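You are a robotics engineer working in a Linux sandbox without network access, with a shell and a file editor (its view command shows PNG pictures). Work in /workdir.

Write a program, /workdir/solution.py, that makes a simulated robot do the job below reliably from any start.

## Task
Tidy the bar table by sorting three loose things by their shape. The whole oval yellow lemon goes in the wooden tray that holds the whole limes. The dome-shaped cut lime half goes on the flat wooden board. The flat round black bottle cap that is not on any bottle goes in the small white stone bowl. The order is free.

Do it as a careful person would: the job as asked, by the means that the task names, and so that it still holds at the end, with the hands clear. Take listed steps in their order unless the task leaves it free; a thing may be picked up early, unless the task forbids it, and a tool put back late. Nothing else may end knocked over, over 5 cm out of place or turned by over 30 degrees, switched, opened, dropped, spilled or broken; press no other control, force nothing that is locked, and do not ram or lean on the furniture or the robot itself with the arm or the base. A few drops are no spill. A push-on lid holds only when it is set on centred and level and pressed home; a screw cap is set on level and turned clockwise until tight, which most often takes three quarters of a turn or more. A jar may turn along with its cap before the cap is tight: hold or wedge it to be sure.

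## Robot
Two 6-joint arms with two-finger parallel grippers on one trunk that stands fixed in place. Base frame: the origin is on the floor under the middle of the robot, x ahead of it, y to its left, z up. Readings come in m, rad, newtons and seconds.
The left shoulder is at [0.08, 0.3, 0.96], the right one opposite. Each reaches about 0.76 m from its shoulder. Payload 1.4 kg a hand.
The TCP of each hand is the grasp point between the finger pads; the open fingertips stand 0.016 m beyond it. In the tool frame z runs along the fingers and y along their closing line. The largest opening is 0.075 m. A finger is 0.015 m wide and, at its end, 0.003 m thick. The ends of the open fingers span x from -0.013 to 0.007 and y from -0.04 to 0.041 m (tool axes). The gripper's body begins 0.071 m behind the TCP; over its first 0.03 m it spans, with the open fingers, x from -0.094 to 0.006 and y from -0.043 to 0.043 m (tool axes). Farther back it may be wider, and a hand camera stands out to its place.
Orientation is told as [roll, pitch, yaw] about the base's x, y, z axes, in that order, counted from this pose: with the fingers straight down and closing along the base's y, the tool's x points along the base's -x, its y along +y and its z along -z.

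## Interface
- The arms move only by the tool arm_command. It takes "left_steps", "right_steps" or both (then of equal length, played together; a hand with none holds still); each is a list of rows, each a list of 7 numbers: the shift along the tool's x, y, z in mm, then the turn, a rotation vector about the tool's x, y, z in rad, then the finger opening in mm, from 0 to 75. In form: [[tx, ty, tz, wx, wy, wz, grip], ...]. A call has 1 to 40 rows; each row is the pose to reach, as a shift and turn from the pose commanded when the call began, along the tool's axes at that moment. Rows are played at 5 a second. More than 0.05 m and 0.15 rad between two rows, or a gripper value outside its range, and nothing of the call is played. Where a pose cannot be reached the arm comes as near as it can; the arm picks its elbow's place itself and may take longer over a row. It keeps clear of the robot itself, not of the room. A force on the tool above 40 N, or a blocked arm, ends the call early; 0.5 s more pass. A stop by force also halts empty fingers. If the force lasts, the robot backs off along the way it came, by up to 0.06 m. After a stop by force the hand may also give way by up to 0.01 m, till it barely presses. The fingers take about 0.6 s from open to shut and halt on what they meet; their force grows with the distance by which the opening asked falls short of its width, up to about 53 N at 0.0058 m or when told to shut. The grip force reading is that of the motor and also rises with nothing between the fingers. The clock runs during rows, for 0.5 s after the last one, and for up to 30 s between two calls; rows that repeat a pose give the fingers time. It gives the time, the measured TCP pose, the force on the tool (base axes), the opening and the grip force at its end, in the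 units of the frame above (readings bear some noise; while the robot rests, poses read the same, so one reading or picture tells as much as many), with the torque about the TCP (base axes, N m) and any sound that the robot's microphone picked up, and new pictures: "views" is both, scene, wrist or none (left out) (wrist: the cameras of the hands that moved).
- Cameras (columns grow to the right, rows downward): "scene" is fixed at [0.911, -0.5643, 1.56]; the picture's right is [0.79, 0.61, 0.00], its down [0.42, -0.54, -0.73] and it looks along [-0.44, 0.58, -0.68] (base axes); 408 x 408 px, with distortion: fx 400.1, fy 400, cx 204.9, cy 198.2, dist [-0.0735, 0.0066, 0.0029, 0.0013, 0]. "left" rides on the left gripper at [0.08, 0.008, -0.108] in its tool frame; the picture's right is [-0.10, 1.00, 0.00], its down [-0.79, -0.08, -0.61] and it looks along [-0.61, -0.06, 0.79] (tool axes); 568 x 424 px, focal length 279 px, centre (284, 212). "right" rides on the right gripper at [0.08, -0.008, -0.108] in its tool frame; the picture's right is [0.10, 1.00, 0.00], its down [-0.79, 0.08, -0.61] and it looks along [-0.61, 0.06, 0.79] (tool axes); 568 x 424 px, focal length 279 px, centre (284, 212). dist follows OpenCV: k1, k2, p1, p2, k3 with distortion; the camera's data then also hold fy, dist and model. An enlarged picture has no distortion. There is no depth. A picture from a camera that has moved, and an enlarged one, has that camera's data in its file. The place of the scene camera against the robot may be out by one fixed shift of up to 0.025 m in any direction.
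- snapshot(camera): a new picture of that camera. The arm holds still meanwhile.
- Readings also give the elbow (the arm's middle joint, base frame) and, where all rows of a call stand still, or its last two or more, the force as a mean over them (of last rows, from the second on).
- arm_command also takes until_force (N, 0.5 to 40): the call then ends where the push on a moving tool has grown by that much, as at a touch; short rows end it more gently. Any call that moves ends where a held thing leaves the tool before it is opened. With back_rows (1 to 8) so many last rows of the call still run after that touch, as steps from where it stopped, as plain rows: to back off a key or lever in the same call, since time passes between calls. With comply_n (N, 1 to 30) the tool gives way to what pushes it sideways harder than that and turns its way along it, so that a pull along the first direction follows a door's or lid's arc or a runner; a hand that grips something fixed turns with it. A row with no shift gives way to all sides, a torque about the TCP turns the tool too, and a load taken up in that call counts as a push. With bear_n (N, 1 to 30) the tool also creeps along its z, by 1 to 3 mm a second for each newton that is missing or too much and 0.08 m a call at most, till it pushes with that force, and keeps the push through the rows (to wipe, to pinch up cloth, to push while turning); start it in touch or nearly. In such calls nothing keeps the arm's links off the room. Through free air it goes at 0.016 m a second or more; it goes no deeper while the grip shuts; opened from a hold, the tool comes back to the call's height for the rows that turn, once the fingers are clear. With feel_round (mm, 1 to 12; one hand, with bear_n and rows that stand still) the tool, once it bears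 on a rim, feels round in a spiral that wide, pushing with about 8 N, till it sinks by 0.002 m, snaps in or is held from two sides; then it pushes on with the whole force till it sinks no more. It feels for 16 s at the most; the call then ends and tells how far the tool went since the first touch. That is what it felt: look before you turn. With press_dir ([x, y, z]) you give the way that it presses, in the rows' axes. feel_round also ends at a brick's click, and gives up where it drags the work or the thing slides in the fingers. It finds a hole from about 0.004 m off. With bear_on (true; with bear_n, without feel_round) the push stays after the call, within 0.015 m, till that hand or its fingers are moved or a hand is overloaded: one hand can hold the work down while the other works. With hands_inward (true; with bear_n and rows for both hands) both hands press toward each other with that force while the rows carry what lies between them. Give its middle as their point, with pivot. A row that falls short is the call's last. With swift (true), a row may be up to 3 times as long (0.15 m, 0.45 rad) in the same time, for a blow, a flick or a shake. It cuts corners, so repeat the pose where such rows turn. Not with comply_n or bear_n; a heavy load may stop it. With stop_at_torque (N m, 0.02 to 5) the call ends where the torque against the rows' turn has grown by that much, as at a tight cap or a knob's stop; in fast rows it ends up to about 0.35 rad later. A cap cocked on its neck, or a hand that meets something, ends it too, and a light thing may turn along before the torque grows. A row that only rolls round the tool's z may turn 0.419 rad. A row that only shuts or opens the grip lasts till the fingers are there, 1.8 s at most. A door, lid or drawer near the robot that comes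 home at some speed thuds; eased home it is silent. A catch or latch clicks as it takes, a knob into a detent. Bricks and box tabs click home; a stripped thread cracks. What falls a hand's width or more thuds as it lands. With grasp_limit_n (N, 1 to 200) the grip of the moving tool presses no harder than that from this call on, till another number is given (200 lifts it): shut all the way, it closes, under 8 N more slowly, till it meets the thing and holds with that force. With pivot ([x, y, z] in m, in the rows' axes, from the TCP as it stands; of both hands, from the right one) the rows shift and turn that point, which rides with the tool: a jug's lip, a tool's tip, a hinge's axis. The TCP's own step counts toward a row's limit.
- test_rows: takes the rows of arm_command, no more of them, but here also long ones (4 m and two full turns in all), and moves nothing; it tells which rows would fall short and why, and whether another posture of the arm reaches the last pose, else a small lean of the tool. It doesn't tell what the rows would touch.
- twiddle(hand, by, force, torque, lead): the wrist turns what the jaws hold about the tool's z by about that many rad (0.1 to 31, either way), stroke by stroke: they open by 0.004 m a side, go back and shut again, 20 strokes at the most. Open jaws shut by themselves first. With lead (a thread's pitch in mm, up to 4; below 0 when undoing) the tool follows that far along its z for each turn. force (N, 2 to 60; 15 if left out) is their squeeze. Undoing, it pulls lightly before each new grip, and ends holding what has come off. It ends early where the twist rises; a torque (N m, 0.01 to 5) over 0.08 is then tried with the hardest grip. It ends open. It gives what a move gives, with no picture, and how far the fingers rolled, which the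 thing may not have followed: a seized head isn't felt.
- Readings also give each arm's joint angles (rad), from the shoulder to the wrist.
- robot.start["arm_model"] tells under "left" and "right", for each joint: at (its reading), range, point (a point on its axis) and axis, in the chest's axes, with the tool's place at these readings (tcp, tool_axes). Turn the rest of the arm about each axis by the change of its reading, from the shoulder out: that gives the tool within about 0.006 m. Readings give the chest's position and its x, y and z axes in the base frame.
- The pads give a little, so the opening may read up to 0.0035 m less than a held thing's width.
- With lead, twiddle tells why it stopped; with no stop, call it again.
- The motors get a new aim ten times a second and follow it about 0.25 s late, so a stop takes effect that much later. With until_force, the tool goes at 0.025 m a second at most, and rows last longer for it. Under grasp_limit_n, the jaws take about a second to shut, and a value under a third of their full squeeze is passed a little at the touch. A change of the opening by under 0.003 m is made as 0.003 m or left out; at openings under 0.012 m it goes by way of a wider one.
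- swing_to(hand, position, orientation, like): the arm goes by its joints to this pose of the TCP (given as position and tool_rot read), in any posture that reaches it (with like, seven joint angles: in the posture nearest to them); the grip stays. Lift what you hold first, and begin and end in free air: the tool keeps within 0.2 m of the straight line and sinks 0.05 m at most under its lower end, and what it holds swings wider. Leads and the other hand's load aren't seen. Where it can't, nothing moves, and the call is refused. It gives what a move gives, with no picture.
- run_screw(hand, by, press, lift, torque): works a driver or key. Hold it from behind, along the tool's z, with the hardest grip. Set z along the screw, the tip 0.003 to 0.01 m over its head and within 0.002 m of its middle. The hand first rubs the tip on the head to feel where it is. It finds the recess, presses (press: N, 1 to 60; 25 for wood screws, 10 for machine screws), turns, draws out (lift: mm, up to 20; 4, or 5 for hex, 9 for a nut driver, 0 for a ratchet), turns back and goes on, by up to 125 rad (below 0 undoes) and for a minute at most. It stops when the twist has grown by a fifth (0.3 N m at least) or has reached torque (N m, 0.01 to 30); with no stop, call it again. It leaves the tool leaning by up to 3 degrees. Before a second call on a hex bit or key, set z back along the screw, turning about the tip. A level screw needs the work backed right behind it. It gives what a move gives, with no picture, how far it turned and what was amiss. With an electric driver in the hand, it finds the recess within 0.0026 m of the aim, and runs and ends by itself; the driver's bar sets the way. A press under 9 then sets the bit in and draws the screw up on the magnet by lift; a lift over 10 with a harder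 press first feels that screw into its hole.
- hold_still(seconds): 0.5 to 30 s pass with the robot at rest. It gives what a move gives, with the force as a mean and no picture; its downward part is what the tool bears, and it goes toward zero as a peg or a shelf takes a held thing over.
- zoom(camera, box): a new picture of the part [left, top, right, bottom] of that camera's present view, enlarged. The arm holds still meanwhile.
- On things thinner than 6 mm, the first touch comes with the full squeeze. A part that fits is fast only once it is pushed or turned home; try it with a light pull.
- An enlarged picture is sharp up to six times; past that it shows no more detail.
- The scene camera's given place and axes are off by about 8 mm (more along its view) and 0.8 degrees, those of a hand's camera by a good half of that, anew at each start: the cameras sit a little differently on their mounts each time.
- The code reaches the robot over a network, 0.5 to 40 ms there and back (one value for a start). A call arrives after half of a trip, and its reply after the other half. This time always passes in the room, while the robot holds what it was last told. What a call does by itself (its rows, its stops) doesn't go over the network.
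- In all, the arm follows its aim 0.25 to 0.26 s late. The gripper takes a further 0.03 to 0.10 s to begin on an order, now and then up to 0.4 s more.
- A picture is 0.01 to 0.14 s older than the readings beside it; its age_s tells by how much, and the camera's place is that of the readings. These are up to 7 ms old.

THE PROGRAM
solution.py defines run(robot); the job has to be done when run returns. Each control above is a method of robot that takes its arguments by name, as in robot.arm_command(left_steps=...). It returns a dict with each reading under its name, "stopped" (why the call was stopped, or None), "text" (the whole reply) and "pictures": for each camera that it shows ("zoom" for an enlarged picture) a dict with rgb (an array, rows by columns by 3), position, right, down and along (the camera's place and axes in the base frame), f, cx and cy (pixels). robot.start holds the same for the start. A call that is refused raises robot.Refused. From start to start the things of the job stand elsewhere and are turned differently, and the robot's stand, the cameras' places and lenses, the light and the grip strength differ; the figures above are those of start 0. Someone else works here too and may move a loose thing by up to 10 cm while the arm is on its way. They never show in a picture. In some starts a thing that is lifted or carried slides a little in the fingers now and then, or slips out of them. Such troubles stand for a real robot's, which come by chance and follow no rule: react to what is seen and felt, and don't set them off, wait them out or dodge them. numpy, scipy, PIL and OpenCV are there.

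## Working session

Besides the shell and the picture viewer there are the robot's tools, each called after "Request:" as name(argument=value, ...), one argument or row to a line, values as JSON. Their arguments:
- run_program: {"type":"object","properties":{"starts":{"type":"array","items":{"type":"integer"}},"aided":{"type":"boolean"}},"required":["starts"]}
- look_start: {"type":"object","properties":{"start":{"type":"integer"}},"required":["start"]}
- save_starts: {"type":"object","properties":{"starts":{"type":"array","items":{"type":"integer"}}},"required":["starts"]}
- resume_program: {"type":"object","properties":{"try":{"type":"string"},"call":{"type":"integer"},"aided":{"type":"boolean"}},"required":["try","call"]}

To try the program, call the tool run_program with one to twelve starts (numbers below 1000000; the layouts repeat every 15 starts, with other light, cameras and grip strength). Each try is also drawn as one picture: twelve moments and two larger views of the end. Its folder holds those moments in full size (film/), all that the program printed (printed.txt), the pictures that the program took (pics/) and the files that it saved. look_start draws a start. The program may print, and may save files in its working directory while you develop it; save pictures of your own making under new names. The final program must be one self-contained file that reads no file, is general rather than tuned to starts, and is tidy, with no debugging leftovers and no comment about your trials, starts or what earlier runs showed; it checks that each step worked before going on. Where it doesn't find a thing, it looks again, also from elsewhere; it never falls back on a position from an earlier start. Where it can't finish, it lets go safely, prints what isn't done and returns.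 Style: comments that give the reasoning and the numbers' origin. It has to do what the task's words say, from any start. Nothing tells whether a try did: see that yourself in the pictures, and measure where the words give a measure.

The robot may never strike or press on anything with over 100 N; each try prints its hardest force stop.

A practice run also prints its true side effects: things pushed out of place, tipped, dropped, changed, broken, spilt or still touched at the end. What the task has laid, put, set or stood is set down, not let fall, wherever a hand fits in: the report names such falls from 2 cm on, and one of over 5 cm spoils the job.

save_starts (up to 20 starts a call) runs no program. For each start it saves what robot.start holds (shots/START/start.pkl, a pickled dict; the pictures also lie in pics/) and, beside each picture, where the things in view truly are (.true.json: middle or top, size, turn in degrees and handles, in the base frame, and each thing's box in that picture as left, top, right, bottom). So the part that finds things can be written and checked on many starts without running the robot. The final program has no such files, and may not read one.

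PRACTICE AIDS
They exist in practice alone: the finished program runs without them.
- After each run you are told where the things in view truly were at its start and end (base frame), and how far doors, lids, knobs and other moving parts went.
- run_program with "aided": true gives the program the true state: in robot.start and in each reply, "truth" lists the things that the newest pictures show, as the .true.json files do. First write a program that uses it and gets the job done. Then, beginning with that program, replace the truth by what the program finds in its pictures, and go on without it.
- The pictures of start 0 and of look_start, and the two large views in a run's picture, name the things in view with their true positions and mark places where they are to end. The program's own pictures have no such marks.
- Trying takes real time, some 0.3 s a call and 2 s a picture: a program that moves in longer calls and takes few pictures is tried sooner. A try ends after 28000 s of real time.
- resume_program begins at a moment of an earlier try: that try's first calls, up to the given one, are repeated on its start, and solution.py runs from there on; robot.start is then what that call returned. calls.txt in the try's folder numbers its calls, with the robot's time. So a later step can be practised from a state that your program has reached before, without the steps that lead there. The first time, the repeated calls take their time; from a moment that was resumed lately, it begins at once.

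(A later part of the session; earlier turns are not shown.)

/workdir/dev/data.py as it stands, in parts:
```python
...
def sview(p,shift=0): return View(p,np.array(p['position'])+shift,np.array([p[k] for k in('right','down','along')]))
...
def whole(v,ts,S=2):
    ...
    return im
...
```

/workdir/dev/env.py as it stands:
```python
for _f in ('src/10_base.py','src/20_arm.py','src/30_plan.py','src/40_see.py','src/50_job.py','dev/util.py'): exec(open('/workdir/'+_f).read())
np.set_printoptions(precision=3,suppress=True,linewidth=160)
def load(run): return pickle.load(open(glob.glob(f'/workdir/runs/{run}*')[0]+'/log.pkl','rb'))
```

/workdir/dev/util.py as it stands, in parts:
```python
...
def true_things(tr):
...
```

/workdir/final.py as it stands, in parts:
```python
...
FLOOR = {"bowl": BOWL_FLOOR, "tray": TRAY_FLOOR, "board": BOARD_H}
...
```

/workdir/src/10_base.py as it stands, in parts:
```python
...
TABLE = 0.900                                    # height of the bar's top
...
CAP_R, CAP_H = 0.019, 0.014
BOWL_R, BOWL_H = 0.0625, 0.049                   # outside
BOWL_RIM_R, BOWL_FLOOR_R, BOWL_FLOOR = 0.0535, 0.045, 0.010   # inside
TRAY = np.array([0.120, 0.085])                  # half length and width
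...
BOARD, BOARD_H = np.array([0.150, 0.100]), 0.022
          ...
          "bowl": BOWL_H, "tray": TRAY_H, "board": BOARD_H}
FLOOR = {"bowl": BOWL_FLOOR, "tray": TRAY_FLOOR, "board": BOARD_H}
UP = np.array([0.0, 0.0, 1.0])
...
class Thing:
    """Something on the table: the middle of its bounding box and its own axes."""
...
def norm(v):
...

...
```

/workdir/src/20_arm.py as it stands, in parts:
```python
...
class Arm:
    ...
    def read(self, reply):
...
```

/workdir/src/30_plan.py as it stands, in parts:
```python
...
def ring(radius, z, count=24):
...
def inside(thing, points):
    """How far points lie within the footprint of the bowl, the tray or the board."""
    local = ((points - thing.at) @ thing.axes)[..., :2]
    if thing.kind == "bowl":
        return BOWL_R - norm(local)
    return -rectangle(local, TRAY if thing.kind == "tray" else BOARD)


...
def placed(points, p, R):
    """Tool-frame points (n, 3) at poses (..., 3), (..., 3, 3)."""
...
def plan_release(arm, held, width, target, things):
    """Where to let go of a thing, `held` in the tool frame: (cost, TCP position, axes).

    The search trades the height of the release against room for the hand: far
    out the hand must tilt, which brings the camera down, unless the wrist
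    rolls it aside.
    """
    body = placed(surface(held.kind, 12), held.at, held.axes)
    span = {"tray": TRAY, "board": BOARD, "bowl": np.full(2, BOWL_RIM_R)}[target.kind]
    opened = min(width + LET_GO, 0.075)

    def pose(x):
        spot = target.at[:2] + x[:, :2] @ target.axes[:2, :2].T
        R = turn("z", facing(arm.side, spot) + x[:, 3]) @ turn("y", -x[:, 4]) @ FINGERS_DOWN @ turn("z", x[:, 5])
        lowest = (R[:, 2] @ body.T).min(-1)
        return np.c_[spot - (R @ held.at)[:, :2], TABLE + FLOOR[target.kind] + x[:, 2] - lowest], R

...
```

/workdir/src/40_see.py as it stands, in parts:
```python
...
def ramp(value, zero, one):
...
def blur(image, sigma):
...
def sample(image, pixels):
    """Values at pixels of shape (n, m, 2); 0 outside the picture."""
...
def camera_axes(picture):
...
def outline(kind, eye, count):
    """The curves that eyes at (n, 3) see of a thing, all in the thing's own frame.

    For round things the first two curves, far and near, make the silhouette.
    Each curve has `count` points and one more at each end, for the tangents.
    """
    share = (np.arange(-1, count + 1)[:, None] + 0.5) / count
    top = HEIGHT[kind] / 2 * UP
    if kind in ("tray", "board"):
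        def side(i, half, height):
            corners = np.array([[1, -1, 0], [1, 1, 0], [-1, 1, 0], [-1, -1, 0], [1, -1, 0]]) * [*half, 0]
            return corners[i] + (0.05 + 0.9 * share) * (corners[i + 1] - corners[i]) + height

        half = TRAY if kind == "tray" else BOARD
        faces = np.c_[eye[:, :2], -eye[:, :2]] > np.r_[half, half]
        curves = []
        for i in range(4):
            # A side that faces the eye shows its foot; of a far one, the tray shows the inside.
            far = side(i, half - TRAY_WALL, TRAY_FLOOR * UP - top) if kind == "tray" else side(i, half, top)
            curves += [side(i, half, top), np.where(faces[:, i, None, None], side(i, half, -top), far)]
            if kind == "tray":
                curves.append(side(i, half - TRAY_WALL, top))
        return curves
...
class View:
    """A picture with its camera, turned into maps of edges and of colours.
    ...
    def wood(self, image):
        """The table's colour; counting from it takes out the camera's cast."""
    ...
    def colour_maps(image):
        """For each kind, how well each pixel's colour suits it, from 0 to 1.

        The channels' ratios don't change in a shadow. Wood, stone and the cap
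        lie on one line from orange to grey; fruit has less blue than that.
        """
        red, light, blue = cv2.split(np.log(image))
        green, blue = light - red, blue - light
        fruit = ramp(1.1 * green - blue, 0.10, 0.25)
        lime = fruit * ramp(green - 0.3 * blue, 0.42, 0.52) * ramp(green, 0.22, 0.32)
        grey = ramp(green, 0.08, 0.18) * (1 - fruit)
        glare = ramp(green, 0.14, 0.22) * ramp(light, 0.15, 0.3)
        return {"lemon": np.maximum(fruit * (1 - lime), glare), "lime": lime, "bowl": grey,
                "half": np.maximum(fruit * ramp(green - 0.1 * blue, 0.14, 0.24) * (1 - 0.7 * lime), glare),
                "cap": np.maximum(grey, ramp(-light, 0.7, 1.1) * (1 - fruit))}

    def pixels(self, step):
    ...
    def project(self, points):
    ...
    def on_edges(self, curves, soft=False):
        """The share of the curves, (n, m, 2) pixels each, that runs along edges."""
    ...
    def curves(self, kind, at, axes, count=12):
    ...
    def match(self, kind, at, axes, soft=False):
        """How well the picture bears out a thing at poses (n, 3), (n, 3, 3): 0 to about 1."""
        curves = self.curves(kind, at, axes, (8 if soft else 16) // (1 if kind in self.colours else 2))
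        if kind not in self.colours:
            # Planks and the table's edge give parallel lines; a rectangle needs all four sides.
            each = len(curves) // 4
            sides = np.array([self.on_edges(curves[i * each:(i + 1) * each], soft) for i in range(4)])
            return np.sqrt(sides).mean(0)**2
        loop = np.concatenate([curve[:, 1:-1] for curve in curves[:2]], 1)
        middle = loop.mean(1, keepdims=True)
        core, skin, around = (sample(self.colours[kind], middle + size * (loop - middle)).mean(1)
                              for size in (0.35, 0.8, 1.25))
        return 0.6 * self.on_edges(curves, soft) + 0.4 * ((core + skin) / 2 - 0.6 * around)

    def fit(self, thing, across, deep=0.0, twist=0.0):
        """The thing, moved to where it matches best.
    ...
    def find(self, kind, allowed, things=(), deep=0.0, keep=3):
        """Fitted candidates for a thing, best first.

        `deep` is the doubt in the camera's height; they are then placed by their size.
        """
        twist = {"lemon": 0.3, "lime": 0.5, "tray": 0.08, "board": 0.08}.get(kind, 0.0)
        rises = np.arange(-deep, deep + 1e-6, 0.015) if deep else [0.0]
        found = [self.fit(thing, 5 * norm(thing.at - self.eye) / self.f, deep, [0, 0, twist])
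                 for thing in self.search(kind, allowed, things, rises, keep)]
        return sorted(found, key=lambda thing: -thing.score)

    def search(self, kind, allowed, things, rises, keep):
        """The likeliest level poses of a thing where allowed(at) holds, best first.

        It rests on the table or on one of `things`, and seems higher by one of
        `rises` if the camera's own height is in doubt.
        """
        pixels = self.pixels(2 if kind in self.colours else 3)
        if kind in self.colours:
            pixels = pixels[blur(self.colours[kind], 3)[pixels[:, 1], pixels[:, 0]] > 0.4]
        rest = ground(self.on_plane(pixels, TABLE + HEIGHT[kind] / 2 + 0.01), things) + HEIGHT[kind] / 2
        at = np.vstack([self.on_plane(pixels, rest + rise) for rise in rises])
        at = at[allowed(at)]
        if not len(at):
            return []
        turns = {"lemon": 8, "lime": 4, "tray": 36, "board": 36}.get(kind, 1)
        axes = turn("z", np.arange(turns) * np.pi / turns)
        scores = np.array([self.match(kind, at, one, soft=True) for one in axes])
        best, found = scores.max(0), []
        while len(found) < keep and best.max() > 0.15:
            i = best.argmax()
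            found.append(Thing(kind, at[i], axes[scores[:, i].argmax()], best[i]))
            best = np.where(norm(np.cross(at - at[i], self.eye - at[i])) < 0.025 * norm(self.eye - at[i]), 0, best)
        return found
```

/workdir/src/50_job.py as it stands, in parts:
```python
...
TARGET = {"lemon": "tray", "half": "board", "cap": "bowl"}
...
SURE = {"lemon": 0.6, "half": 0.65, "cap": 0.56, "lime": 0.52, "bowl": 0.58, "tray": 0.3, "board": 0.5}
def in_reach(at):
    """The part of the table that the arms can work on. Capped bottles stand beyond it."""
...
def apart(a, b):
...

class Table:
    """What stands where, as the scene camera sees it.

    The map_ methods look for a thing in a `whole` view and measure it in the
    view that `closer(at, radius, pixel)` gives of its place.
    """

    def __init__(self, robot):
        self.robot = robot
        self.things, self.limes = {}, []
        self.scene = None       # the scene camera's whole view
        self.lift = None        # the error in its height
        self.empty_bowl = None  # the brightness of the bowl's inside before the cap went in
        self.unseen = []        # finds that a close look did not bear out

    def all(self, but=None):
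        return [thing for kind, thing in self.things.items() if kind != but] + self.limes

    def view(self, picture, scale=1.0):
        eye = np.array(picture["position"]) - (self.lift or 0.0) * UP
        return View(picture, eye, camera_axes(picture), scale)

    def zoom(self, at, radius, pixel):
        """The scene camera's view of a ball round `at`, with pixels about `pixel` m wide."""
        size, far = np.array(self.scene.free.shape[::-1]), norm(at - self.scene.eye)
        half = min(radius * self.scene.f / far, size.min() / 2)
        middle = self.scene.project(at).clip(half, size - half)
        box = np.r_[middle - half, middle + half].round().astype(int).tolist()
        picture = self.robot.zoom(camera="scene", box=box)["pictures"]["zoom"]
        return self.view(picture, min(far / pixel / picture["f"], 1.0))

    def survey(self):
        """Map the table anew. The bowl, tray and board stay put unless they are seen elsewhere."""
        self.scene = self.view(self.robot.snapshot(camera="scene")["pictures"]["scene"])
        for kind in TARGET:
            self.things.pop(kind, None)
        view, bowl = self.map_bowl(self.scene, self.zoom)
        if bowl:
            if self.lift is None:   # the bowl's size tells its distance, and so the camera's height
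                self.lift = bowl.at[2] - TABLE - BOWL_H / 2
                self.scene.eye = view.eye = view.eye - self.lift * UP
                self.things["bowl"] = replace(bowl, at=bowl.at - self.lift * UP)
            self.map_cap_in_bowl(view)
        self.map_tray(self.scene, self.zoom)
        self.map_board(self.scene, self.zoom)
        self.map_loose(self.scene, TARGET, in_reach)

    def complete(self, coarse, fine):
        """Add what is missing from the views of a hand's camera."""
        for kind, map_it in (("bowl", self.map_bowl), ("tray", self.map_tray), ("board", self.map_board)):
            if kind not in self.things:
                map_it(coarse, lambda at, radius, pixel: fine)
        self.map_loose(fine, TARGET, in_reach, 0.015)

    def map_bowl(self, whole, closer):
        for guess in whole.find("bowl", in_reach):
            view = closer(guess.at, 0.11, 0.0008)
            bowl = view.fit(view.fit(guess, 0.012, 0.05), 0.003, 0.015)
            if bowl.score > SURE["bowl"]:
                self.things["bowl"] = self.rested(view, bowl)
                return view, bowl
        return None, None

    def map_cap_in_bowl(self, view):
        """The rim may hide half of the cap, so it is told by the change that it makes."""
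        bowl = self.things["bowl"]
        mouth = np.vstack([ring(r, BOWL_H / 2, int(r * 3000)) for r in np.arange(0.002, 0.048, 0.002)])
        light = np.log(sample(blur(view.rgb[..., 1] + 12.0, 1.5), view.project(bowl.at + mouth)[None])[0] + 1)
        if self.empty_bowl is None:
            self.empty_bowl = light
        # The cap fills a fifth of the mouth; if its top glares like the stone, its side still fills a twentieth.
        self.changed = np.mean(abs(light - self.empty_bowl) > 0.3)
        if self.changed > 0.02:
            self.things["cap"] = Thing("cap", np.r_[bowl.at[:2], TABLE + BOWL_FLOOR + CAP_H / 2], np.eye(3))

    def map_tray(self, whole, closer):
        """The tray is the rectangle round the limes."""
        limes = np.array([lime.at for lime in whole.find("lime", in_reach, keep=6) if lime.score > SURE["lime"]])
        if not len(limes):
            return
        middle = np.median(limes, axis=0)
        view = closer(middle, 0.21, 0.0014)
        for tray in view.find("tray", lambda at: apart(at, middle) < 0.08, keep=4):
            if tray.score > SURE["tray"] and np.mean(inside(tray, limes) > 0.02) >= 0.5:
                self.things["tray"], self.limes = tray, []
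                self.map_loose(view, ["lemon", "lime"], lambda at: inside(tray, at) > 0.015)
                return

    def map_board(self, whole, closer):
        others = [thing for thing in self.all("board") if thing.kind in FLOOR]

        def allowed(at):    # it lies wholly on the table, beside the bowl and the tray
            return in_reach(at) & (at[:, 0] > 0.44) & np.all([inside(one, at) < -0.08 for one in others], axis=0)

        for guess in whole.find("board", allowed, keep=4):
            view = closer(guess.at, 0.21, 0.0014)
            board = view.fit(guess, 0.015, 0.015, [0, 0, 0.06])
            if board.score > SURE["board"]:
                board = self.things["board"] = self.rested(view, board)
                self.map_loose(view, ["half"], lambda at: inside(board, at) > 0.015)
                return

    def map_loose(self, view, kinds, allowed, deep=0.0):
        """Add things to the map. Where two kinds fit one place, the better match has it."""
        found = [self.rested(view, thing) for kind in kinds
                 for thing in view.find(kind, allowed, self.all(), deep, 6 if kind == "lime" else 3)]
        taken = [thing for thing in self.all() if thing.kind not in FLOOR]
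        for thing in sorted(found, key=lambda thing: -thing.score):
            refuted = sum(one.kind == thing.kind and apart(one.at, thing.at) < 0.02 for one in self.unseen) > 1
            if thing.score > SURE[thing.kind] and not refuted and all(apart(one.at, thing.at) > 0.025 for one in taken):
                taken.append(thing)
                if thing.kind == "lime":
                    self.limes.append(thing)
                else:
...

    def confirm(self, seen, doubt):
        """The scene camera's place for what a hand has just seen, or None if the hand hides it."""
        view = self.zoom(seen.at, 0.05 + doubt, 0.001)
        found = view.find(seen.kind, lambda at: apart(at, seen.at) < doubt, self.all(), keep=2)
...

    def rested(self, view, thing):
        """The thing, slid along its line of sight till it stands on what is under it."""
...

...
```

```bash
cd /workdir && cat >> dev/data.py <<'EOF'
def shots():
    for n in sorted(int(x) for x in os.listdir('/workdir/shots')):
        yield n,pickle.load(open(f'/workdir/shots/{n}/start.pkl','rb'))['pictures']['scene'],true_things(json.load(open(f'/workdir/shots/{n}/pics/000_scene.true.json')))
EOF
cat > dev/r8.py <<'EOF'
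exec(open('/workdir/dev/data.py').read())
rows=[];ims=[]
for n,p,W in shots():
    v=sview(p);b=[t for t in W if t.kind=='board'][0]
    im=blur(v.rgb.astype('f'),0.7)+12;im=np.log(im/v.wood(im))
    g=np.array([(x,y,0.011) for x in np.linspace(-.11,.11,12) for y in np.linspace(-.06,.06,8)])
    px=v.project(placed(g,b.at,b.axes))[None];ok=sample(v.free,px)[0]>0.99
    c=np.median(sample(im,px)[0][ok],0)
    # the same for plain table
    T=[]
    for x in np.arange(0.55,0.8,0.05):
        for y in np.arange(-0.5,0.55,0.05):
            at=np.array([x,y,0.9])
            if all(inside(t,at)<-0.14 for t in W if t.kind in FLOOR):
                px=v.project(at+g)[None];o=sample(v.free,px)[0]>0.99
                if o.mean()>0.8: T.append(np.median(sample(im,px)[0][o],0))
    T=np.array(T) if T else np.zeros((1,3))
    f=lambda c:np.stack([c[...,1],c[...,1]-c[...,0],c[...,2]-c[...,1]],-1)
    rows.append(np.r_[n,ok.mean(),f(c),f(T).max(0)])
    if n>=1000: ims.append(cv2.resize(v.rgb[...,::-1],(200,200),interpolation=cv2.INTER_AREA))
R=np.array(rows);np.set_printoptions(precision=2)
print('n vis light g-r b-g | table max');print(np.percentile(R,[0,3,10,50,90,100],axis=0)[:,1:])
print(R[np.argsort(R[:,3])[:8]])
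cv2.imwrite('dev/v.png',np.vstack([np.hstack(ims[i:i+8]) for i in range(0,48,8)]))
EOF
python dev/r8.py
```

```text
n vis light g-r b-g | table max
[[ 1.    0.2   0.07  0.07 -0.08 -0.04 -0.03]
 [ 1.    0.21  0.08  0.08  0.   -0.   -0.02]
 [ 1.    0.24  0.1   0.08  0.    0.   -0.  ]
 [ 1.    0.29  0.13  0.15  0.11  0.02  0.02]
 [ 1.    0.34  0.24  0.2   0.2   0.14  0.13]
 [ 1.    0.87  0.34  0.23  0.26  0.27  0.38]]
[[1001.      1.      0.24    0.07    0.09    0.1     0.03    0.04]
 [1049.      1.      0.26    0.07    0.07    0.11    0.02    0.01]
 [1011.      1.      0.21    0.08    0.08    0.19    0.03    0.05]
 [1058.      1.      0.27    0.08    0.08    0.      0.      0.  ]
 [1014.      1.      0.21    0.08    0.08    0.14    0.04    0.04]
 [1012.      1.      0.23    0.08    0.13   -0.01    0.     -0.02]
 [1002.      1.      0.26    0.09    0.08    0.      0.      0.  ]
 [1018.      1.      0.26    0.1     0.15    0.18    0.04    0.06]]
```

View /workdir/dev/v.png

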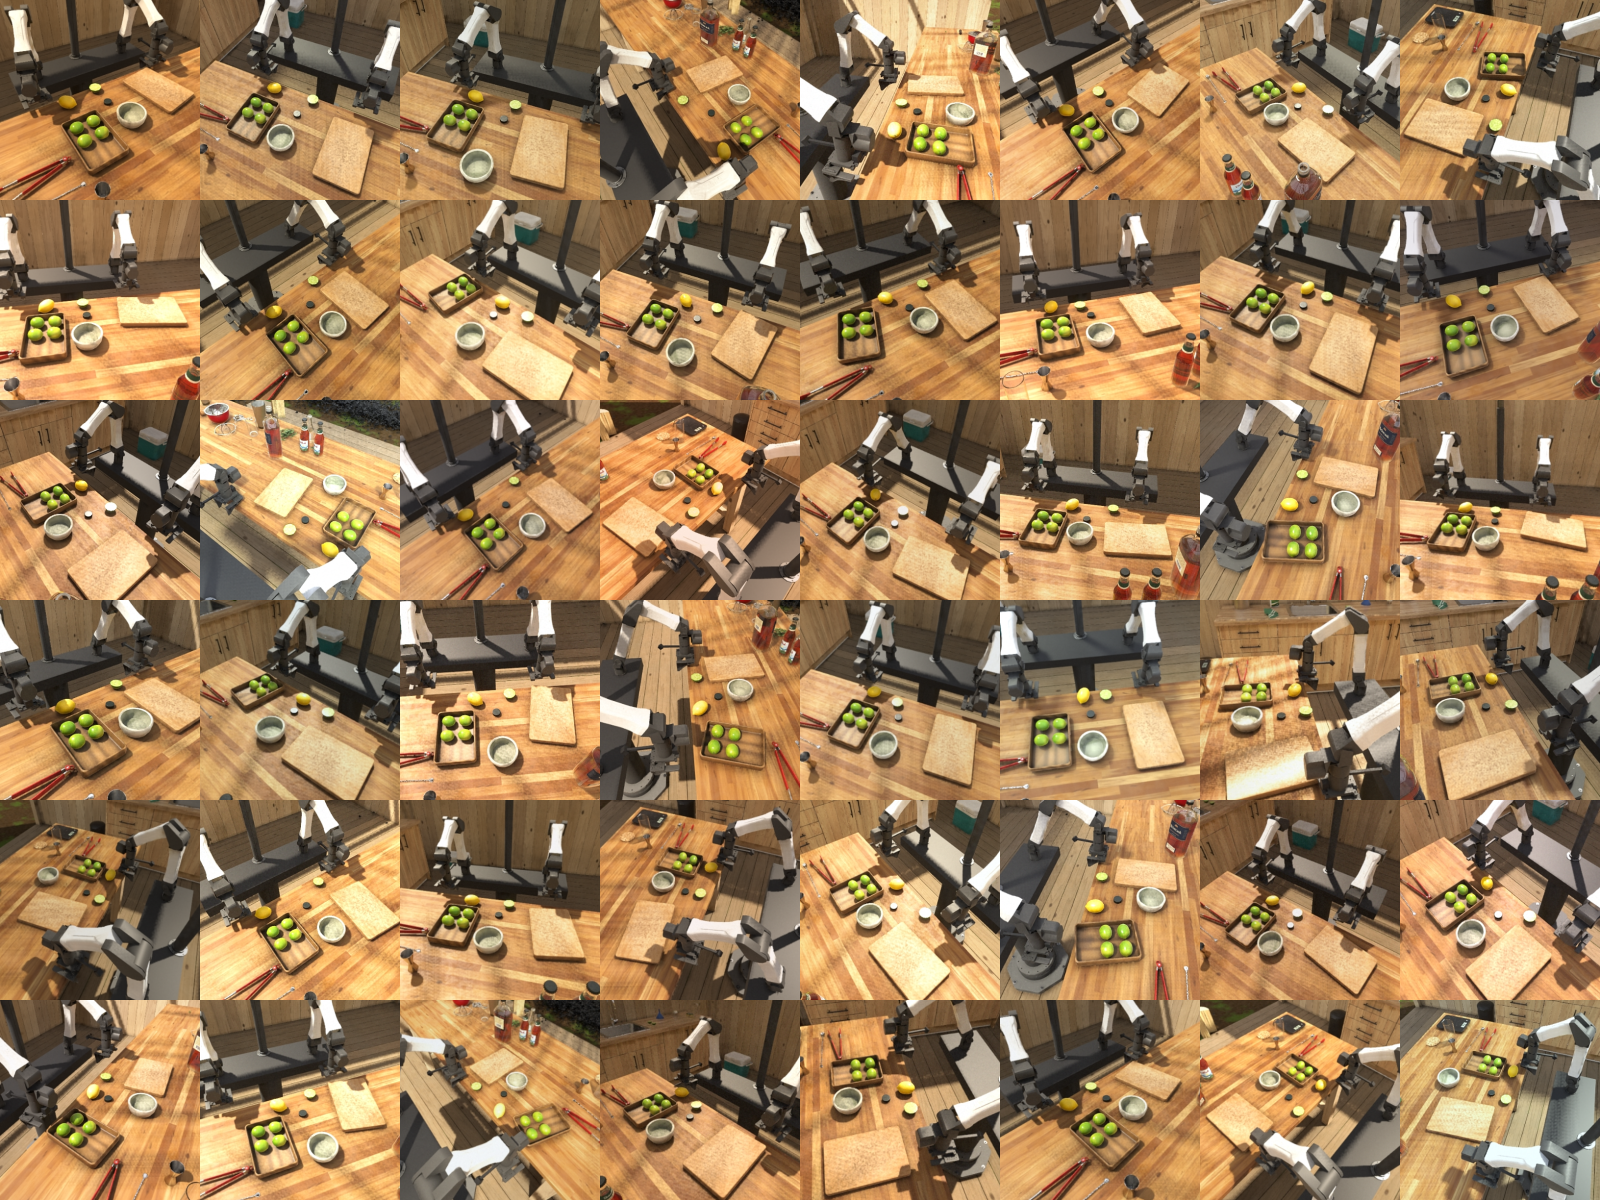

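```bash
cd /workdir && python - <<'EOF'
s=open('src/40_see.py').read()
s=s.replace('''        return {"lemon": np.maximum(fruit * (1 - lime), glare), "lime": lime, "bowl": grey,
''','''        pale = ramp(green + 0.5 * blue, 0.04, 0.11) * ramp(light, -0.6, 0.15)
        return {"lemon": np.maximum(fruit * (1 - lime), glare), "lime": lime, "bowl": grey, "board": pale,
''')
i=s.index('        curves = self.curves(kind, at, axes, (8 if soft');j=s.index('        loop = np.concatenate')
s=s[:i]+'''        curves = self.curves(kind, at, axes, (8 if soft else 16) // (2 if kind in OBLONG else 1))
        if kind in OBLONG:
            # Planks and the table's edge give parallel lines; a rectangle needs all four sides.
            each = len(curves) // 4
            sides = np.array([self.on_edges(curves[i * each:(i + 1) * each], soft) for i in range(4)])
            edges = np.sqrt(sides).mean(0)**2
            if kind == "tray":
                return edges
            top = np.mgrid[-0.12:0.13:0.06, -0.07:0.08:0.07, BOARD_H / 2:1].reshape(3, -1).T
            return edges * (0.2 + 0.8 * sample(self.colours[kind], self.project(placed(top, at, axes))).mean(1))
'''+s[j:]
s=s.replace('''pixels = self.pixels(2 if kind in self.colours else 3)''','''pixels = self.pixels(3 if kind in OBLONG else 2)''')
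s=s.replace('''    if kind in ("tray", "board"):
        def side''','''    if kind in OBLONG:
        def side''').replace('''        half = TRAY if kind == "tray" else BOARD
''','''        half = OBLONG[kind]
''')
s=s.replace('''        twist = {"lemon": 0.3, "lime": 0.5, "tray": 0.08, "board": 0.08}.get(kind, 0.0)
''','''        twist = {"lemon": 0.3 * UP, "lime": 0.5 * UP, "tray": 0.08 * UP, "board": 0.08 * UP,
                 "half": [0.4, 0.4, 0]}.get(kind, 0.0)      # the half may lie aslant on its dome
''').replace("deep, [0, 0, twist])","deep, twist)")
open('src/40_see.py','w').write(s)
s=open('src/10_base.py').read()
s=s.replace('''FLOOR = {"bowl"''','''OBLONG = {"tray": TRAY, "board": BOARD}
FLOOR = {"bowl"''')
open('src/10_base.py','w').write(s)
s=open('src/30_plan.py').read()
s=s.replace('TRAY if thing.kind == "tray" else BOARD','OBLONG[thing.kind]').replace('''{"tray": TRAY, "board": BOARD, "bowl": np.full(2, BOWL_RIM_R)}[target.kind]''','OBLONG.get(target.kind, np.full(2, BOWL_RIM_R))')
open('src/30_plan.py','w').write(s)

s=open('src/50_job.py').read()
i=s.index('class Table');j=s.index('    def map_loose')
s=s[:i]+'''class Table:
    """What stands where, as the scene camera sees it."""

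    def __init__(self, robot):
        self.robot = robot
        self.things, self.limes = {}, []
        self.scene = None       # the scene camera's whole view
        self.lift = None        # the error in its height
        self.empty_bowl = None  # the brightness of the bowl's inside before the cap went in
        self.unseen = []        # finds that a close look did not bear out

    def all(self, but=None):
        return [thing for kind, thing in self.things.items() if kind != but] + self.limes

    def view(self, picture, scale=1.0):
        eye = np.array(picture["position"]) - (self.lift or 0.0) * UP
        return View(picture, eye, camera_axes(picture), scale)

    def snapshot(self):
        self.scene = self.view(self.robot.snapshot(camera="scene")["pictures"]["scene"])

    def zoom(self, at, radius):
        """The scene camera's view of a ball round `at`, about 280 pixels wide."""
        size, far = np.array(self.scene.free.shape[::-1]), norm(at - self.scene.eye)
        half = min(radius * self.scene.f / far, size.min() / 2)
        middle = self.scene.project(at).clip(half, size - half)
        box = np.r_[middle - half, middle + half].round().astype(int).tolist()
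        picture = self.robot.zoom(camera="scene", box=box)["pictures"]["zoom"]
        return self.view(picture, min(far / max(radius / 145, 0.0008) / picture["f"], 1.0))

    def survey(self):
        """Map the table anew. The bowl, tray and board stay put unless they are seen elsewhere."""
        self.snapshot()
        for kind in TARGET:
            self.things.pop(kind, None)
        for kind in FLOOR:
            view, target = self.locate(kind, self.scene, self.zoom, in_reach)
            if target and kind == "bowl":
                if self.lift is None:   # the bowl's size tells its distance, and so the camera's height
                    self.lift = target.at[2] - TABLE - BOWL_H / 2
                    self.scene.eye = view.eye = view.eye - self.lift * UP
                    target.at = target.at - self.lift * UP
                self.map_cap_in_bowl(view, target)
            if target:
                self.map_target(view, target)
        self.map_loose(self.scene, TARGET, in_reach)

    def complete(self, coarse, fine):
        """Add what is missing from the views of a hand's camera."""
        for kind in FLOOR:
            if kind not in self.things:
                view, target = self.locate(kind, coarse, lambda at, radius: fine, in_reach)
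                if target:
                    self.map_target(view, target)
        self.map_loose(fine, TARGET, in_reach, 0.015)

    def track(self, kind):
        """Follow the bowl, tray or board if it has been moved; returns whether it has."""
        self.snapshot()
        old = self.things[kind]
        view, new = self.locate(kind, self.scene, self.zoom, lambda at: apart(at, old.at) < 0.12)
        # The arm hides a part of it, so a new place has to match clearly better than the old.
        if not new or new.score < 1.25 * view.fit(old, 0.008, 0.015, 0.05 * UP).score:
            return False
        new = self.things[kind] = self.rested(view, new)
        if kind == "tray":      # the limes ride along; the tray looks the same from either end
            spin = new.axes @ old.axes.T
            spin[:2, :2] *= np.sign(spin[0, 0])
            self.limes = [Thing("lime", new.at + spin @ (lime.at - old.at), spin @ lime.axes) for lime in self.limes]
        return True

    def locate(self, kind, whole, closer, allowed):
        """Find the bowl, tray or board in a whole view and measure it in closer(at, radius).

        Returns that closer view and the thing, or None twice.
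        """
        others = [thing for thing in self.all(kind) if thing.kind in FLOOR]

        def free(at):
            clear = [inside(one, at) < -0.05 for one in others]
            return allowed(at) & (at[:, 0] > 0.42) & np.all(clear, axis=0)

        found = []
        if kind == "tray":      # it is the rectangle round the limes
            limes = np.array([lime.at for lime in whole.find("lime", in_reach, keep=6) if lime.score > SURE["lime"]])
            if len(limes):
                middle = np.median(limes, axis=0)
                view = closer(middle, 0.21)
                found = [(view, tray) for tray in view.find(kind, lambda at: free(at) & (apart(at, middle) < 0.1))
                         if np.mean(inside(tray, limes) > 0.02) >= 0.5]
        else:
            for guess in whole.find(kind, free, keep=4):
                view = closer(guess.at, 0.11 if kind == "bowl" else 0.21)
                twist = 0.06 * UP * (kind == "board")
                found.append((view, view.fit(view.fit(guess, 0.015, 0.05, twist), 0.003, 0.015, twist / 3)))
                if found[-1][1].score > SURE[kind] + 0.2:
                    break
        found = [pair for pair in found if pair[1].score > SURE[kind]]
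        return max(found, key=lambda pair: pair[1].score, default=(None, None))

    def map_target(self, view, target):
        """Add the bowl, tray or board to the map, with the fruit that lies in or on it."""
        target = self.things[target.kind] = self.rested(view, target)
        if target.kind == "tray":
            self.limes = []
        fruit = {"tray": ["lemon", "lime"], "board": ["half"]}.get(target.kind, [])
        self.map_loose(view, fruit, lambda at: inside(target, at) > 0.015)

    def map_cap_in_bowl(self, view, bowl):
        """The rim may hide half of the cap, so it is told by the change that it makes."""
        mouth = np.vstack([ring(r, BOWL_H / 2, int(r * 3000)) for r in np.arange(0.002, 0.048, 0.002)])
        light = np.log(sample(blur(view.rgb[..., 1] + 12.0, 1.5), view.project(bowl.at + mouth)[None])[0] + 1)
        if self.empty_bowl is None:
            self.empty_bowl = light
        # The cap fills a fifth of the mouth; if its top glares like the stone, its side still fills a twentieth.
        self.changed = np.mean(abs(light - self.empty_bowl) > 0.3)
        if self.changed > 0.02:
            self.things["cap"] = Thing("cap", np.r_[bowl.at[:2], TABLE + BOWL_FLOOR + CAP_H / 2], np.eye(3))

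'''+s[j:]
s=s.replace("self.zoom(seen.at, 0.05 + doubt, 0.001)","self.zoom(seen.at, 0.05 + doubt)")
open('src/50_job.py','w').write(s)
EOF
cat > dev/r9.py <<'EOF'
# survey on the saved starts (zooms made by enlarging the whole picture)
exec(open('/workdir/dev/data.py').read())
class Fake:
    def __init__(s,p):
        s.p=p;K=np.array([[p['f'],0,p['cx']],[0,p['fy'],p['cy']],[0,0,1]]);s.rgb=cv2.undistort(np.ascontiguousarray(p['rgb']),K,np.array(p['dist'],float));s.n=0
    def snapshot(s,camera): return {'pictures':{'scene':s.p}}
    def zoom(s,camera,box):
        s.n+=1;k=408/(box[2]-box[0]);p={x:s.p[x] for x in('position','right','down','along')}
        p.update(f=s.p['f']*k,cx=(s.p['cx']-box[0])*k,cy=(s.p['cy']-box[1])*k)
        M=np.array([[k,0,(0.5-box[0])*k-.5],[0,k,(0.5-box[1])*k-.5]])
        p['rgb']=cv2.warpAffine(s.rgb,M,(408,408),flags=cv2.INTER_CUBIC);return {'pictures':{'zoom':p}}
def one(a):
    n,p,W=a;T=Table(Fake(p));T.survey();S={};bad=[]
    off=np.median([f.at-min((w for w in W if w.kind==f.kind),key=lambda w:apart(w.at,f.at)).at for f in T.all()],0)
    for k in ('bowl','tray','board','lemon','half','cap'):
        w=[t for t in W if t.kind==k];f=T.things.get(k)
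        if f is None: bad.append(k+' missing');continue
        e=apart(f.at-off,w[0].at) if w else 0;S[k]=(f.score,e)
        if e>0.02: bad.append(f'{k} off {e*1000:.0f} @{f.score:.2f}')
    if len(T.limes)!=4: bad.append(f'{len(T.limes)} limes')
    S['lime']=(min([l.score for l in T.limes],default=0),0)
    return n,S,bad,T.robot.n
if __name__=='__main__':
    import multiprocessing as mp
    cv2.setNumThreads(0)
    with mp.Pool(2) as P: R=P.map(one,list(shots()))
    for n,S,bad,z in R:
        if bad: print(n,bad)
    for k in ('bowl','tray','board','lemon','half','cap','lime'):
        a=np.array([(n,*S[k]) for n,S,b,z in R if k in S]);o=np.argsort(a[:,1])[:5]
        print(k,'median',np.median(a[:,1]).round(2),'lowest',[(int(x[0]),round(float(x[1]),2)) for x in a[o]],'err 90%',np.percentile(a[:,2]*1000,90).round())
    print('zooms',np.mean([r[3] for r in R]))
EOF
OMP_NUM_THREADS=1 python dev/r9.py
```

```text
9 ['board missing']
1010 ['3 limes']
1016 ['board missing']
1021 ['cap off 449 @0.78']
1023 ['3 limes']
1025 ['3 limes']
1030 ['board missing', '3 limes']
1034 ['3 limes']
1036 ['3 limes']
1043 ['board missing', '3 limes']
1052 ['board missing']
1055 ['3 limes']
bowl median 0.76 lowest [(1055, 0.59), (1043, 0.63), (1032, 0.66), (1025, 0.66), (1020, 0.67)] err 90% 4.0
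tray median 0.51 lowest [(9, 0.35), (1032, 0.39), (1055, 0.41), (1046, 0.42), (18, 0.42)] err 90% 3.0
board median 0.71 lowest [(4, 0.52), (1055, 0.53), (1041, 0.53), (10, 0.54), (1053, 0.54)] err 90% 8.0
lemon median 0.93 lowest [(8, 0.75), (1041, 0.77), (11, 0.8), (1056, 0.81), (1034, 0.82)] err 90% 5.0
half median 0.99 lowest [(1008, 0.82), (1023, 0.85), (1013, 0.86), (1034, 0.87), (1030, 0.88)] err 90% 5.0
cap median 0.82 lowest [(9, 0.7), (1023, 0.71), (1012, 0.72), (1036, 0.75), (1008, 0.76)] err 90% 3.0
lime median 0.69 lowest [(9, 0.52), (1006, 0.52), (1056, 0.53), (1031, 0.53), (1021, 0.53)] err 90% 0.0
zooms 6.5875
```

```bash
cd /workdir && cat > dev/r10.py <<'EOF'
__name__='x';exec(open('/workdir/dev/r9.py').read())
want=[int(x) for x in sys.argv[1:]];ims=[]
for n,p,W in shots():
    if n not in want: continue
    T=Table(Fake(p));T.survey();S=dict(SURE);SURE['board']=0.1
    v,b=T.locate('board',T.scene,T.zoom,in_reach);SURE.update(S)
    print(n,b and (b.at,round(b.score,2)),[round(float(l.score),2) for l in T.limes])
    ims.append(whole(T.scene,T.all()+([b] if b else []),1.25))
while len(ims)%3: ims.append(ims[0]*0)
cv2.imwrite('dev/v.png',np.vstack([np.hstack(ims[i:i+3]) for i in range(0,len(ims),3)]))
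EOF
python dev/r10.py 9 1016 1021 1030 1043 1052 1023 1055 1010
```

```text
9 (array([0.737, 0.244, 0.903]), np.float64(0.45)) [0.86, 0.83, 0.78, 0.52]
1010 (array([0.666, 0.235, 0.909]), np.float64(0.7)) [0.72, 0.68, 0.66]
1016 (array([0.638, 0.258, 0.901]), np.float64(0.39)) [0.79, 0.72, 0.71, 0.57]
1021 (array([0.633, 0.282, 0.895]), np.float64(0.84)) [0.81, 0.72, 0.67, 0.53]
1023 (array([0.552, 0.372, 0.904]), np.float64(0.79)) [0.74, 0.71, 0.68]
1030 (array([0.546, 0.159, 0.898]), np.float64(0.43)) [0.6, 0.6, 0.58]
1043 (array([0.6  , 0.241, 0.902]), np.float64(0.47)) [0.7, 0.67, 0.62]
1052 (array([0.725, 0.209, 0.892]), np.float64(0.5)) [0.8, 0.8, 0.79, 0.78]
1055 (array([0.667, 0.261, 0.927]), np.float64(0.53)) [0.67, 0.6, 0.57]
```

View /workdir/dev/v.png

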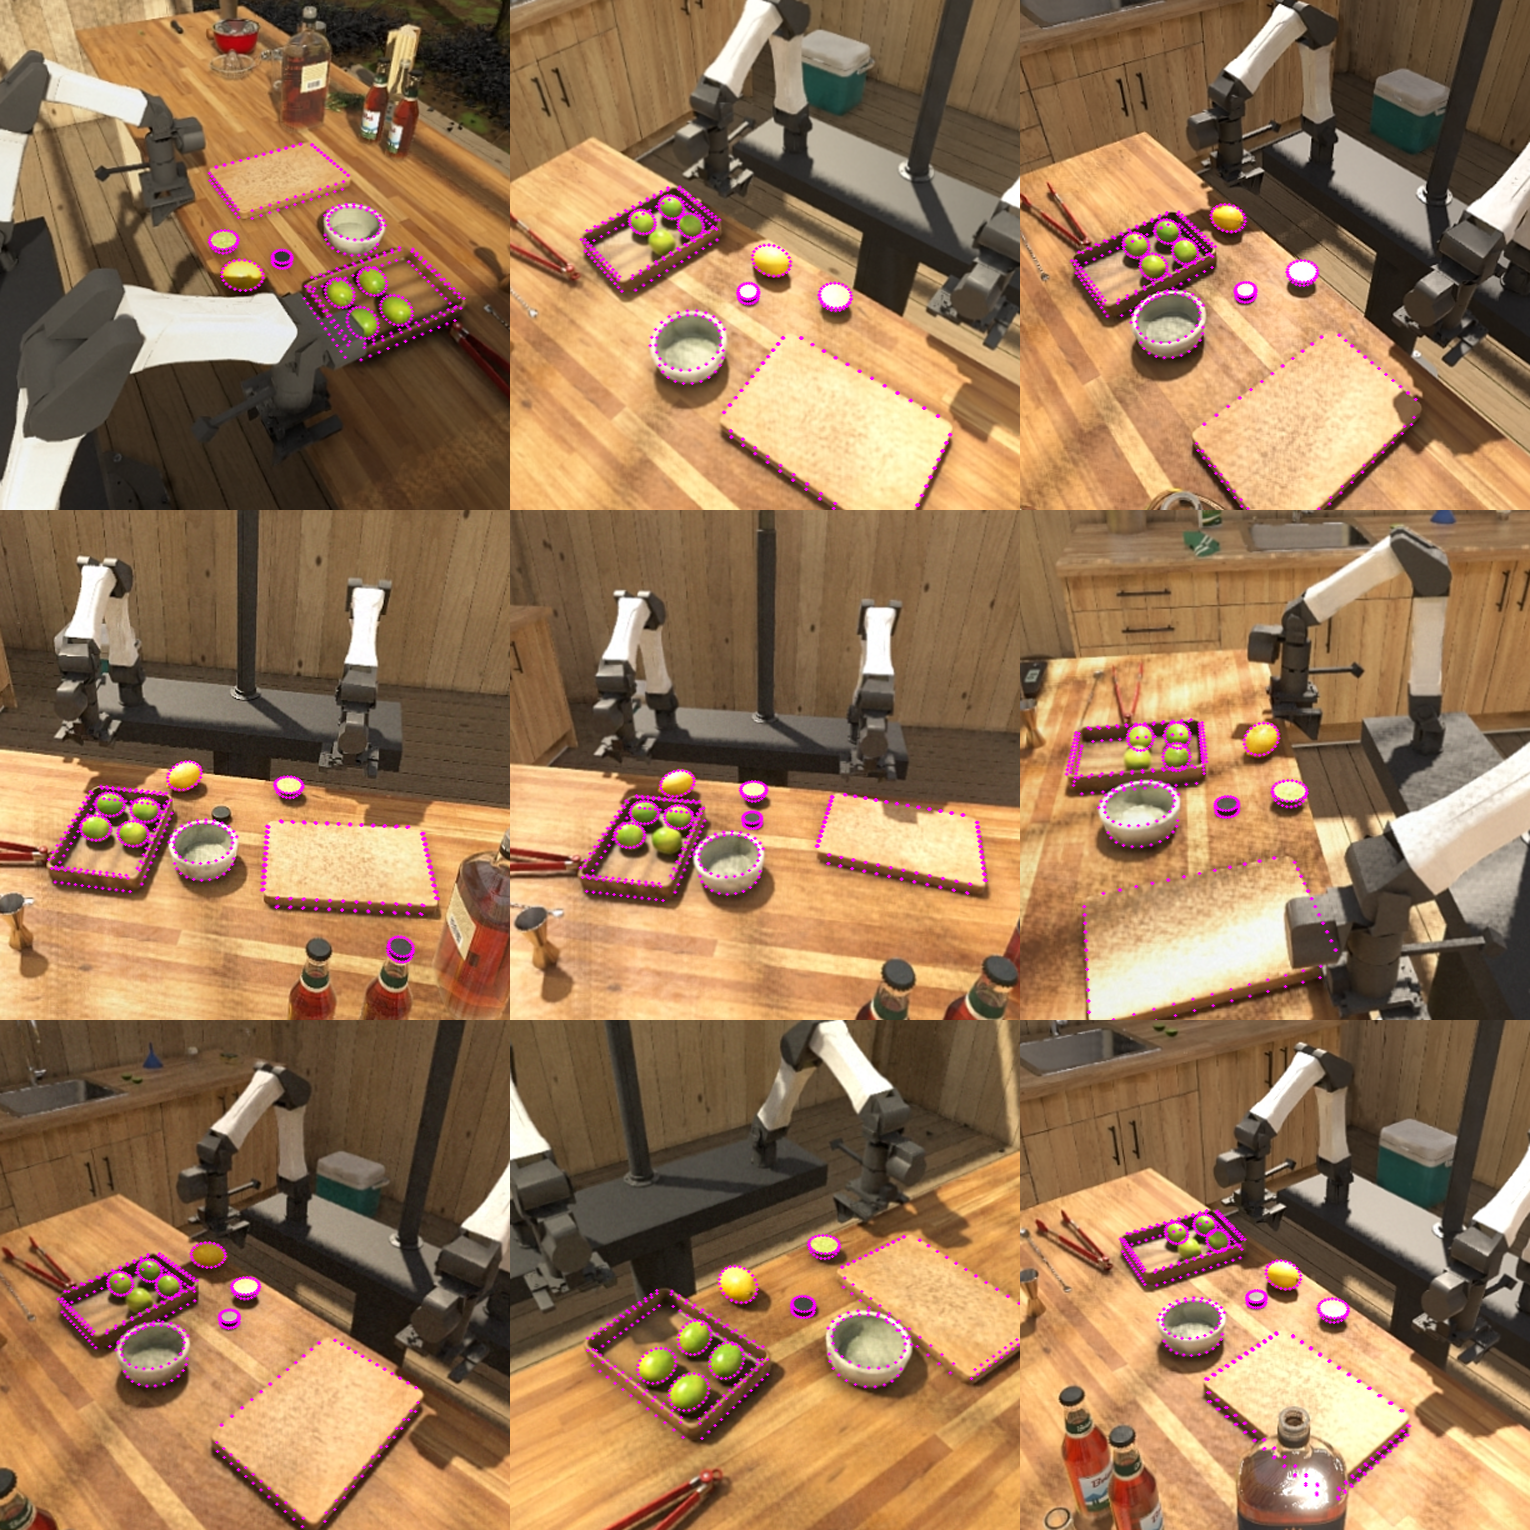

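```bash
cd /workdir && cat > dev/r11.py <<'EOF'
__name__='x';exec(open('/workdir/dev/r9.py').read())
SURE['board']=0.2
def one(a):
    n,p,W=a;T=Table(Fake(p));T.survey();out=[]
    off=np.median([f.at-min((w for w in W if w.kind==f.kind),key=lambda w:apart(w.at,f.at)).at for f in T.all()],0)
    def note(f):
        near=min(W,key=lambda w:apart(w.at,f.at-off));d=apart(near.at,f.at-off)
        if not(near.kind==f.kind and d<0.03): out.append((f.kind,round(float(f.score),2),n,near.kind if d<0.03 else '-',np.round(f.at[:2],2).tolist()))
    for k in TARGET:
        for f in T.scene.find(k,in_reach,T.all(),keep=4): note(f)
    b=[w for w in W if w.kind=='board'][0];SURE['board']=0.05
    v,f=T.locate('board',T.scene,T.zoom,lambda at:in_reach(at)&(apart(at,b.at)>0.15));SURE['board']=0.2
    if f: note(f)
    t=T.things['tray'];v=T.zoom(t.at,0.21);tr=[]
    for f in v.find('lime',lambda at:inside(t,at)>0.015,T.all(),keep=7):
        note(f)
        if min(apart(w.at,f.at-off) for w in W if w.kind=='lime')<0.015: tr.append(f.score)
    out.append(('truelime',-round(float(sorted(tr)[::-1][3]),2) if len(tr)>3 else 0,n))
    return out
import multiprocessing as mp
cv2.setNumThreads(0)
with mp.Pool(2) as P: R=sum(P.map(one,list(shots())),[])
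for k in ('cap','lemon','half','board','lime','truelime'):
    print(k,[x[1:] for x in sorted([x for x in R if x[0]==k and (k=='truelime' or x[3]=='-')],key=lambda x:-x[1])[:9]])
    if k in TARGET: print('   on others',[x[1:4] for x in sorted([x for x in R if x[0]==k and x[3]!='-'],key=lambda x:-x[1])[:6]])
EOF
sed -i "1s/.*/exec(open('\/workdir\/dev\/r9.py').read().split('def one')[0])/" dev/r11.py; OMP_NUM_THREADS=1 python dev/r11.py
```

```text
cap [(0.78, 1021, '-', [0.82, 0.38]), (0.77, 1021, '-', [0.84, 0.25]), (0.75, 1034, '-', [0.85, 0.31]), (0.73, 1034, '-', [0.83, 0.45]), (0.71, 1023, '-', [0.86, 0.34]), (0.7, 1023, '-', [0.83, 0.49]), (0.63, 1013, '-', [0.81, 0.32]), (0.62, 1013, '-', [0.83, -0.33]), (0.6, 3, '-', [0.88, -0.25])]
   on others [(0.58, 1055, 'half'), (0.57, 0, 'half'), (0.57, 12, 'half'), (0.57, 1006, 'half'), (0.56, 18, 'half'), (0.56, 1028, 'half')]
lemon [(0.69, 1021, '-', [0.48, 0.16]), (0.66, 1023, '-', [0.48, 0.07]), (0.63, 9, '-', [0.75, 0.01]), (0.6, 1040, '-', [0.73, 0.01]), (0.6, 1045, '-', [0.63, -0.03]), (0.59, 0, '-', [0.74, 0.02]), (0.59, 12, '-', [0.75, -0.13]), (0.58, 1055, '-', [0.77, 0.38]), (0.57, 6, '-', [0.47, -0.03])]
   on others [(0.87, 14, 'half'), (0.86, 1019, 'half'), (0.84, 1005, 'half'), (0.83, 11, 'half'), (0.81, 1035, 'half'), (0.8, 1046, 'half')]
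half [(0.67, 1008, '-', [0.43, -0.17]), (0.67, 1055, '-', [0.76, 0.38]), (0.63, 1030, '-', [0.41, -0.3]), (0.62, 1021, '-', [0.43, -0.08]), (0.61, 18, '-', [0.44, -0.18]), (0.61, 1023, '-', [0.42, -0.13]), (0.59, 1034, '-', [0.42, -0.13]), (0.57, 1030, '-', [0.34, 0.01])]
   on others [(0.93, 1022, 'lime'), (0.92, 1017, 'lime'), (0.9, 1017, 'lime'), (0.89, 1015, 'lime'), (0.89, 1019, 'lemon'), (0.88, 1003, 'lime')]
board [(0.4, 1041, '-', [0.55, -0.3]), (0.32, 19, '-', [0.61, -0.36]), (0.3, 6, '-', [0.44, 0.07]), (0.29, 1014, '-', [0.6, 0.26]), (0.26, 1019, '-', [0.56, -0.4]), (0.26, 1033, '-', [0.58, -0.39]), (0.26, 1036, '-', [0.51, -0.44]), (0.24, 1008, '-', [0.54, 0.07]), (0.24, 1030, '-', [0.52, -0.55])]
lime [(0.34, 1034, '-', [0.54, -0.19]), (0.33, 15, '-', [0.66, -0.19]), (0.31, 1007, '-', [0.65, -0.21]), (0.31, 1036, '-', [0.6, -0.13]), (0.3, 6, '-', [0.57, -0.15]), (0.29, 3, '-', [0.6, -0.14]), (0.29, 10, '-', [0.58, -0.27]), (0.29, 17, '-', [0.62, -0.17]), (0.29, 1010, '-', [0.52, -0.27])]
truelime [(-0.4, 1055), (-0.42, 1017), (-0.43, 1036), (-0.43, 1043), (-0.44, 1025), (-0.48, 1030), (-0.5, 1010), (-0.53, 9), (-0.54, 1023)]
```

```bash
cd /workdir && cat > dev/r12.py <<'EOF'
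exec(open('/workdir/dev/r9.py').read().split('def one')[0])
SURE['board']=0.3;SURE['lime']=0.38
def one(a):
    n,p,W=a;T=Table(Fake(p));T.survey();out={}
    off=np.median([f.at-min((w for w in W if w.kind==f.kind),key=lambda w:apart(w.at,f.at)).at for f in T.all()],0)
    F=[t for t in T.all() if t.kind in FLOOR]
    for w in W:
        if w.kind in FLOOR: continue
        s=[]
        for k in ('lemon','half','cap','lime'):
            f=T.scene.find(k,lambda at:apart(at,w.at+off)<0.025,F,keep=1);s.append(f[0].score if f else 0)
        out.setdefault(w.kind,[]).append(s)
    return n,out
import multiprocessing as mp
cv2.setNumThreads(0)
with mp.Pool(2) as P: R=P.map(one,list(shots()))
K=['lemon','half','cap','lime']
for a in K:
    A=np.array([(n,*s) for n,o in R for s in o.get(a,[])])
    for b in K:
        if a!=b:
            d=A[:,1+K.index(a)]-A[:,1+K.index(b)];o=np.argsort(d)[:4]
            print(f'{a} as {b}: max {A[:,1+K.index(b)].max():.2f} least margins',[(int(A[i,0]),round(float(d[i]),2)) for i in o])
d=[(o['lemon'][0][0]+o['half'][0][1]-o['lemon'][0][1]-o['half'][0][0],n) for n,o in R];print('swap',np.round(sorted(d)[:5],2).tolist())
d=[(o['lemon'][0][0]-max(s[0] for s in o['lime']),n) for n,o in R];print('lemon vs lime-as-lemon',np.round(sorted(d)[:5],2).tolist())
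d=[(o['half'][0][1]-max(s[1] for s in o['lime']),n) for n,o in R];print('half vs lime-as-half',np.round(sorted(d)[:5],2).tolist())
EOF
OMP_NUM_THREADS=1 python dev/r12.py
```

```text
lemon as half: max 0.89 least margins [(1019, 0.08), (1004, 0.08), (6, 0.08), (1052, 0.1)]
lemon as cap: max 0.56 least margins [(1019, 0.41), (8, 0.42), (1004, 0.44), (1040, 0.5)]
lemon as lime: max 0.00 least margins [(8, 0.75), (1041, 0.77), (11, 0.8), (1056, 0.81)]
half as lemon: max 0.87 least margins [(1008, 0.18), (1023, 0.19), (1041, 0.21), (1013, 0.22)]
half as cap: max 0.58 least margins [(1008, 0.28), (1004, 0.36), (1055, 0.37), (1025, 0.38)]
half as lime: max 0.00 least margins [(1008, 0.82), (1023, 0.85), (1013, 0.86), (1034, 0.87)]
cap as lemon: max 0.31 least margins [(1036, 0.49), (1016, 0.52), (1010, 0.53), (4, 0.54)]
cap as half: max 0.44 least margins [(1036, 0.35), (1010, 0.38), (1020, 0.39), (1025, 0.39)]
cap as lime: max 0.00 least margins [(1021, 0.6), (9, 0.7), (1023, 0.71), (1012, 0.72)]
lime as lemon: max 0.71 least margins [(1055, -0.03), (1030, 0.03), (1036, 0.04), (1023, 0.04)]
lime as half: max 0.93 least margins [(1017, -0.16), (1036, -0.16), (1019, -0.13), (1017, -0.09)]
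lime as cap: max 0.40 least margins [(9, 0.27), (1012, 0.4), (1055, 0.44), (1030, 0.46)]
swap [[0.33, 1019.0], [0.37, 1008.0], [0.37, 11.0], [0.38, 1041.0], [0.41, 1023.0]]
lemon vs lime-as-lemon [[0.06, 1041.0], [0.17, 8.0], [0.19, 1026.0], [0.22, 1059.0], [0.24, 9.0]]
half vs lime-as-half [[0.06, 1008.0], [0.08, 1013.0], [0.1, 1022.0], [0.12, 1037.0], [0.12, 16.0]]
```

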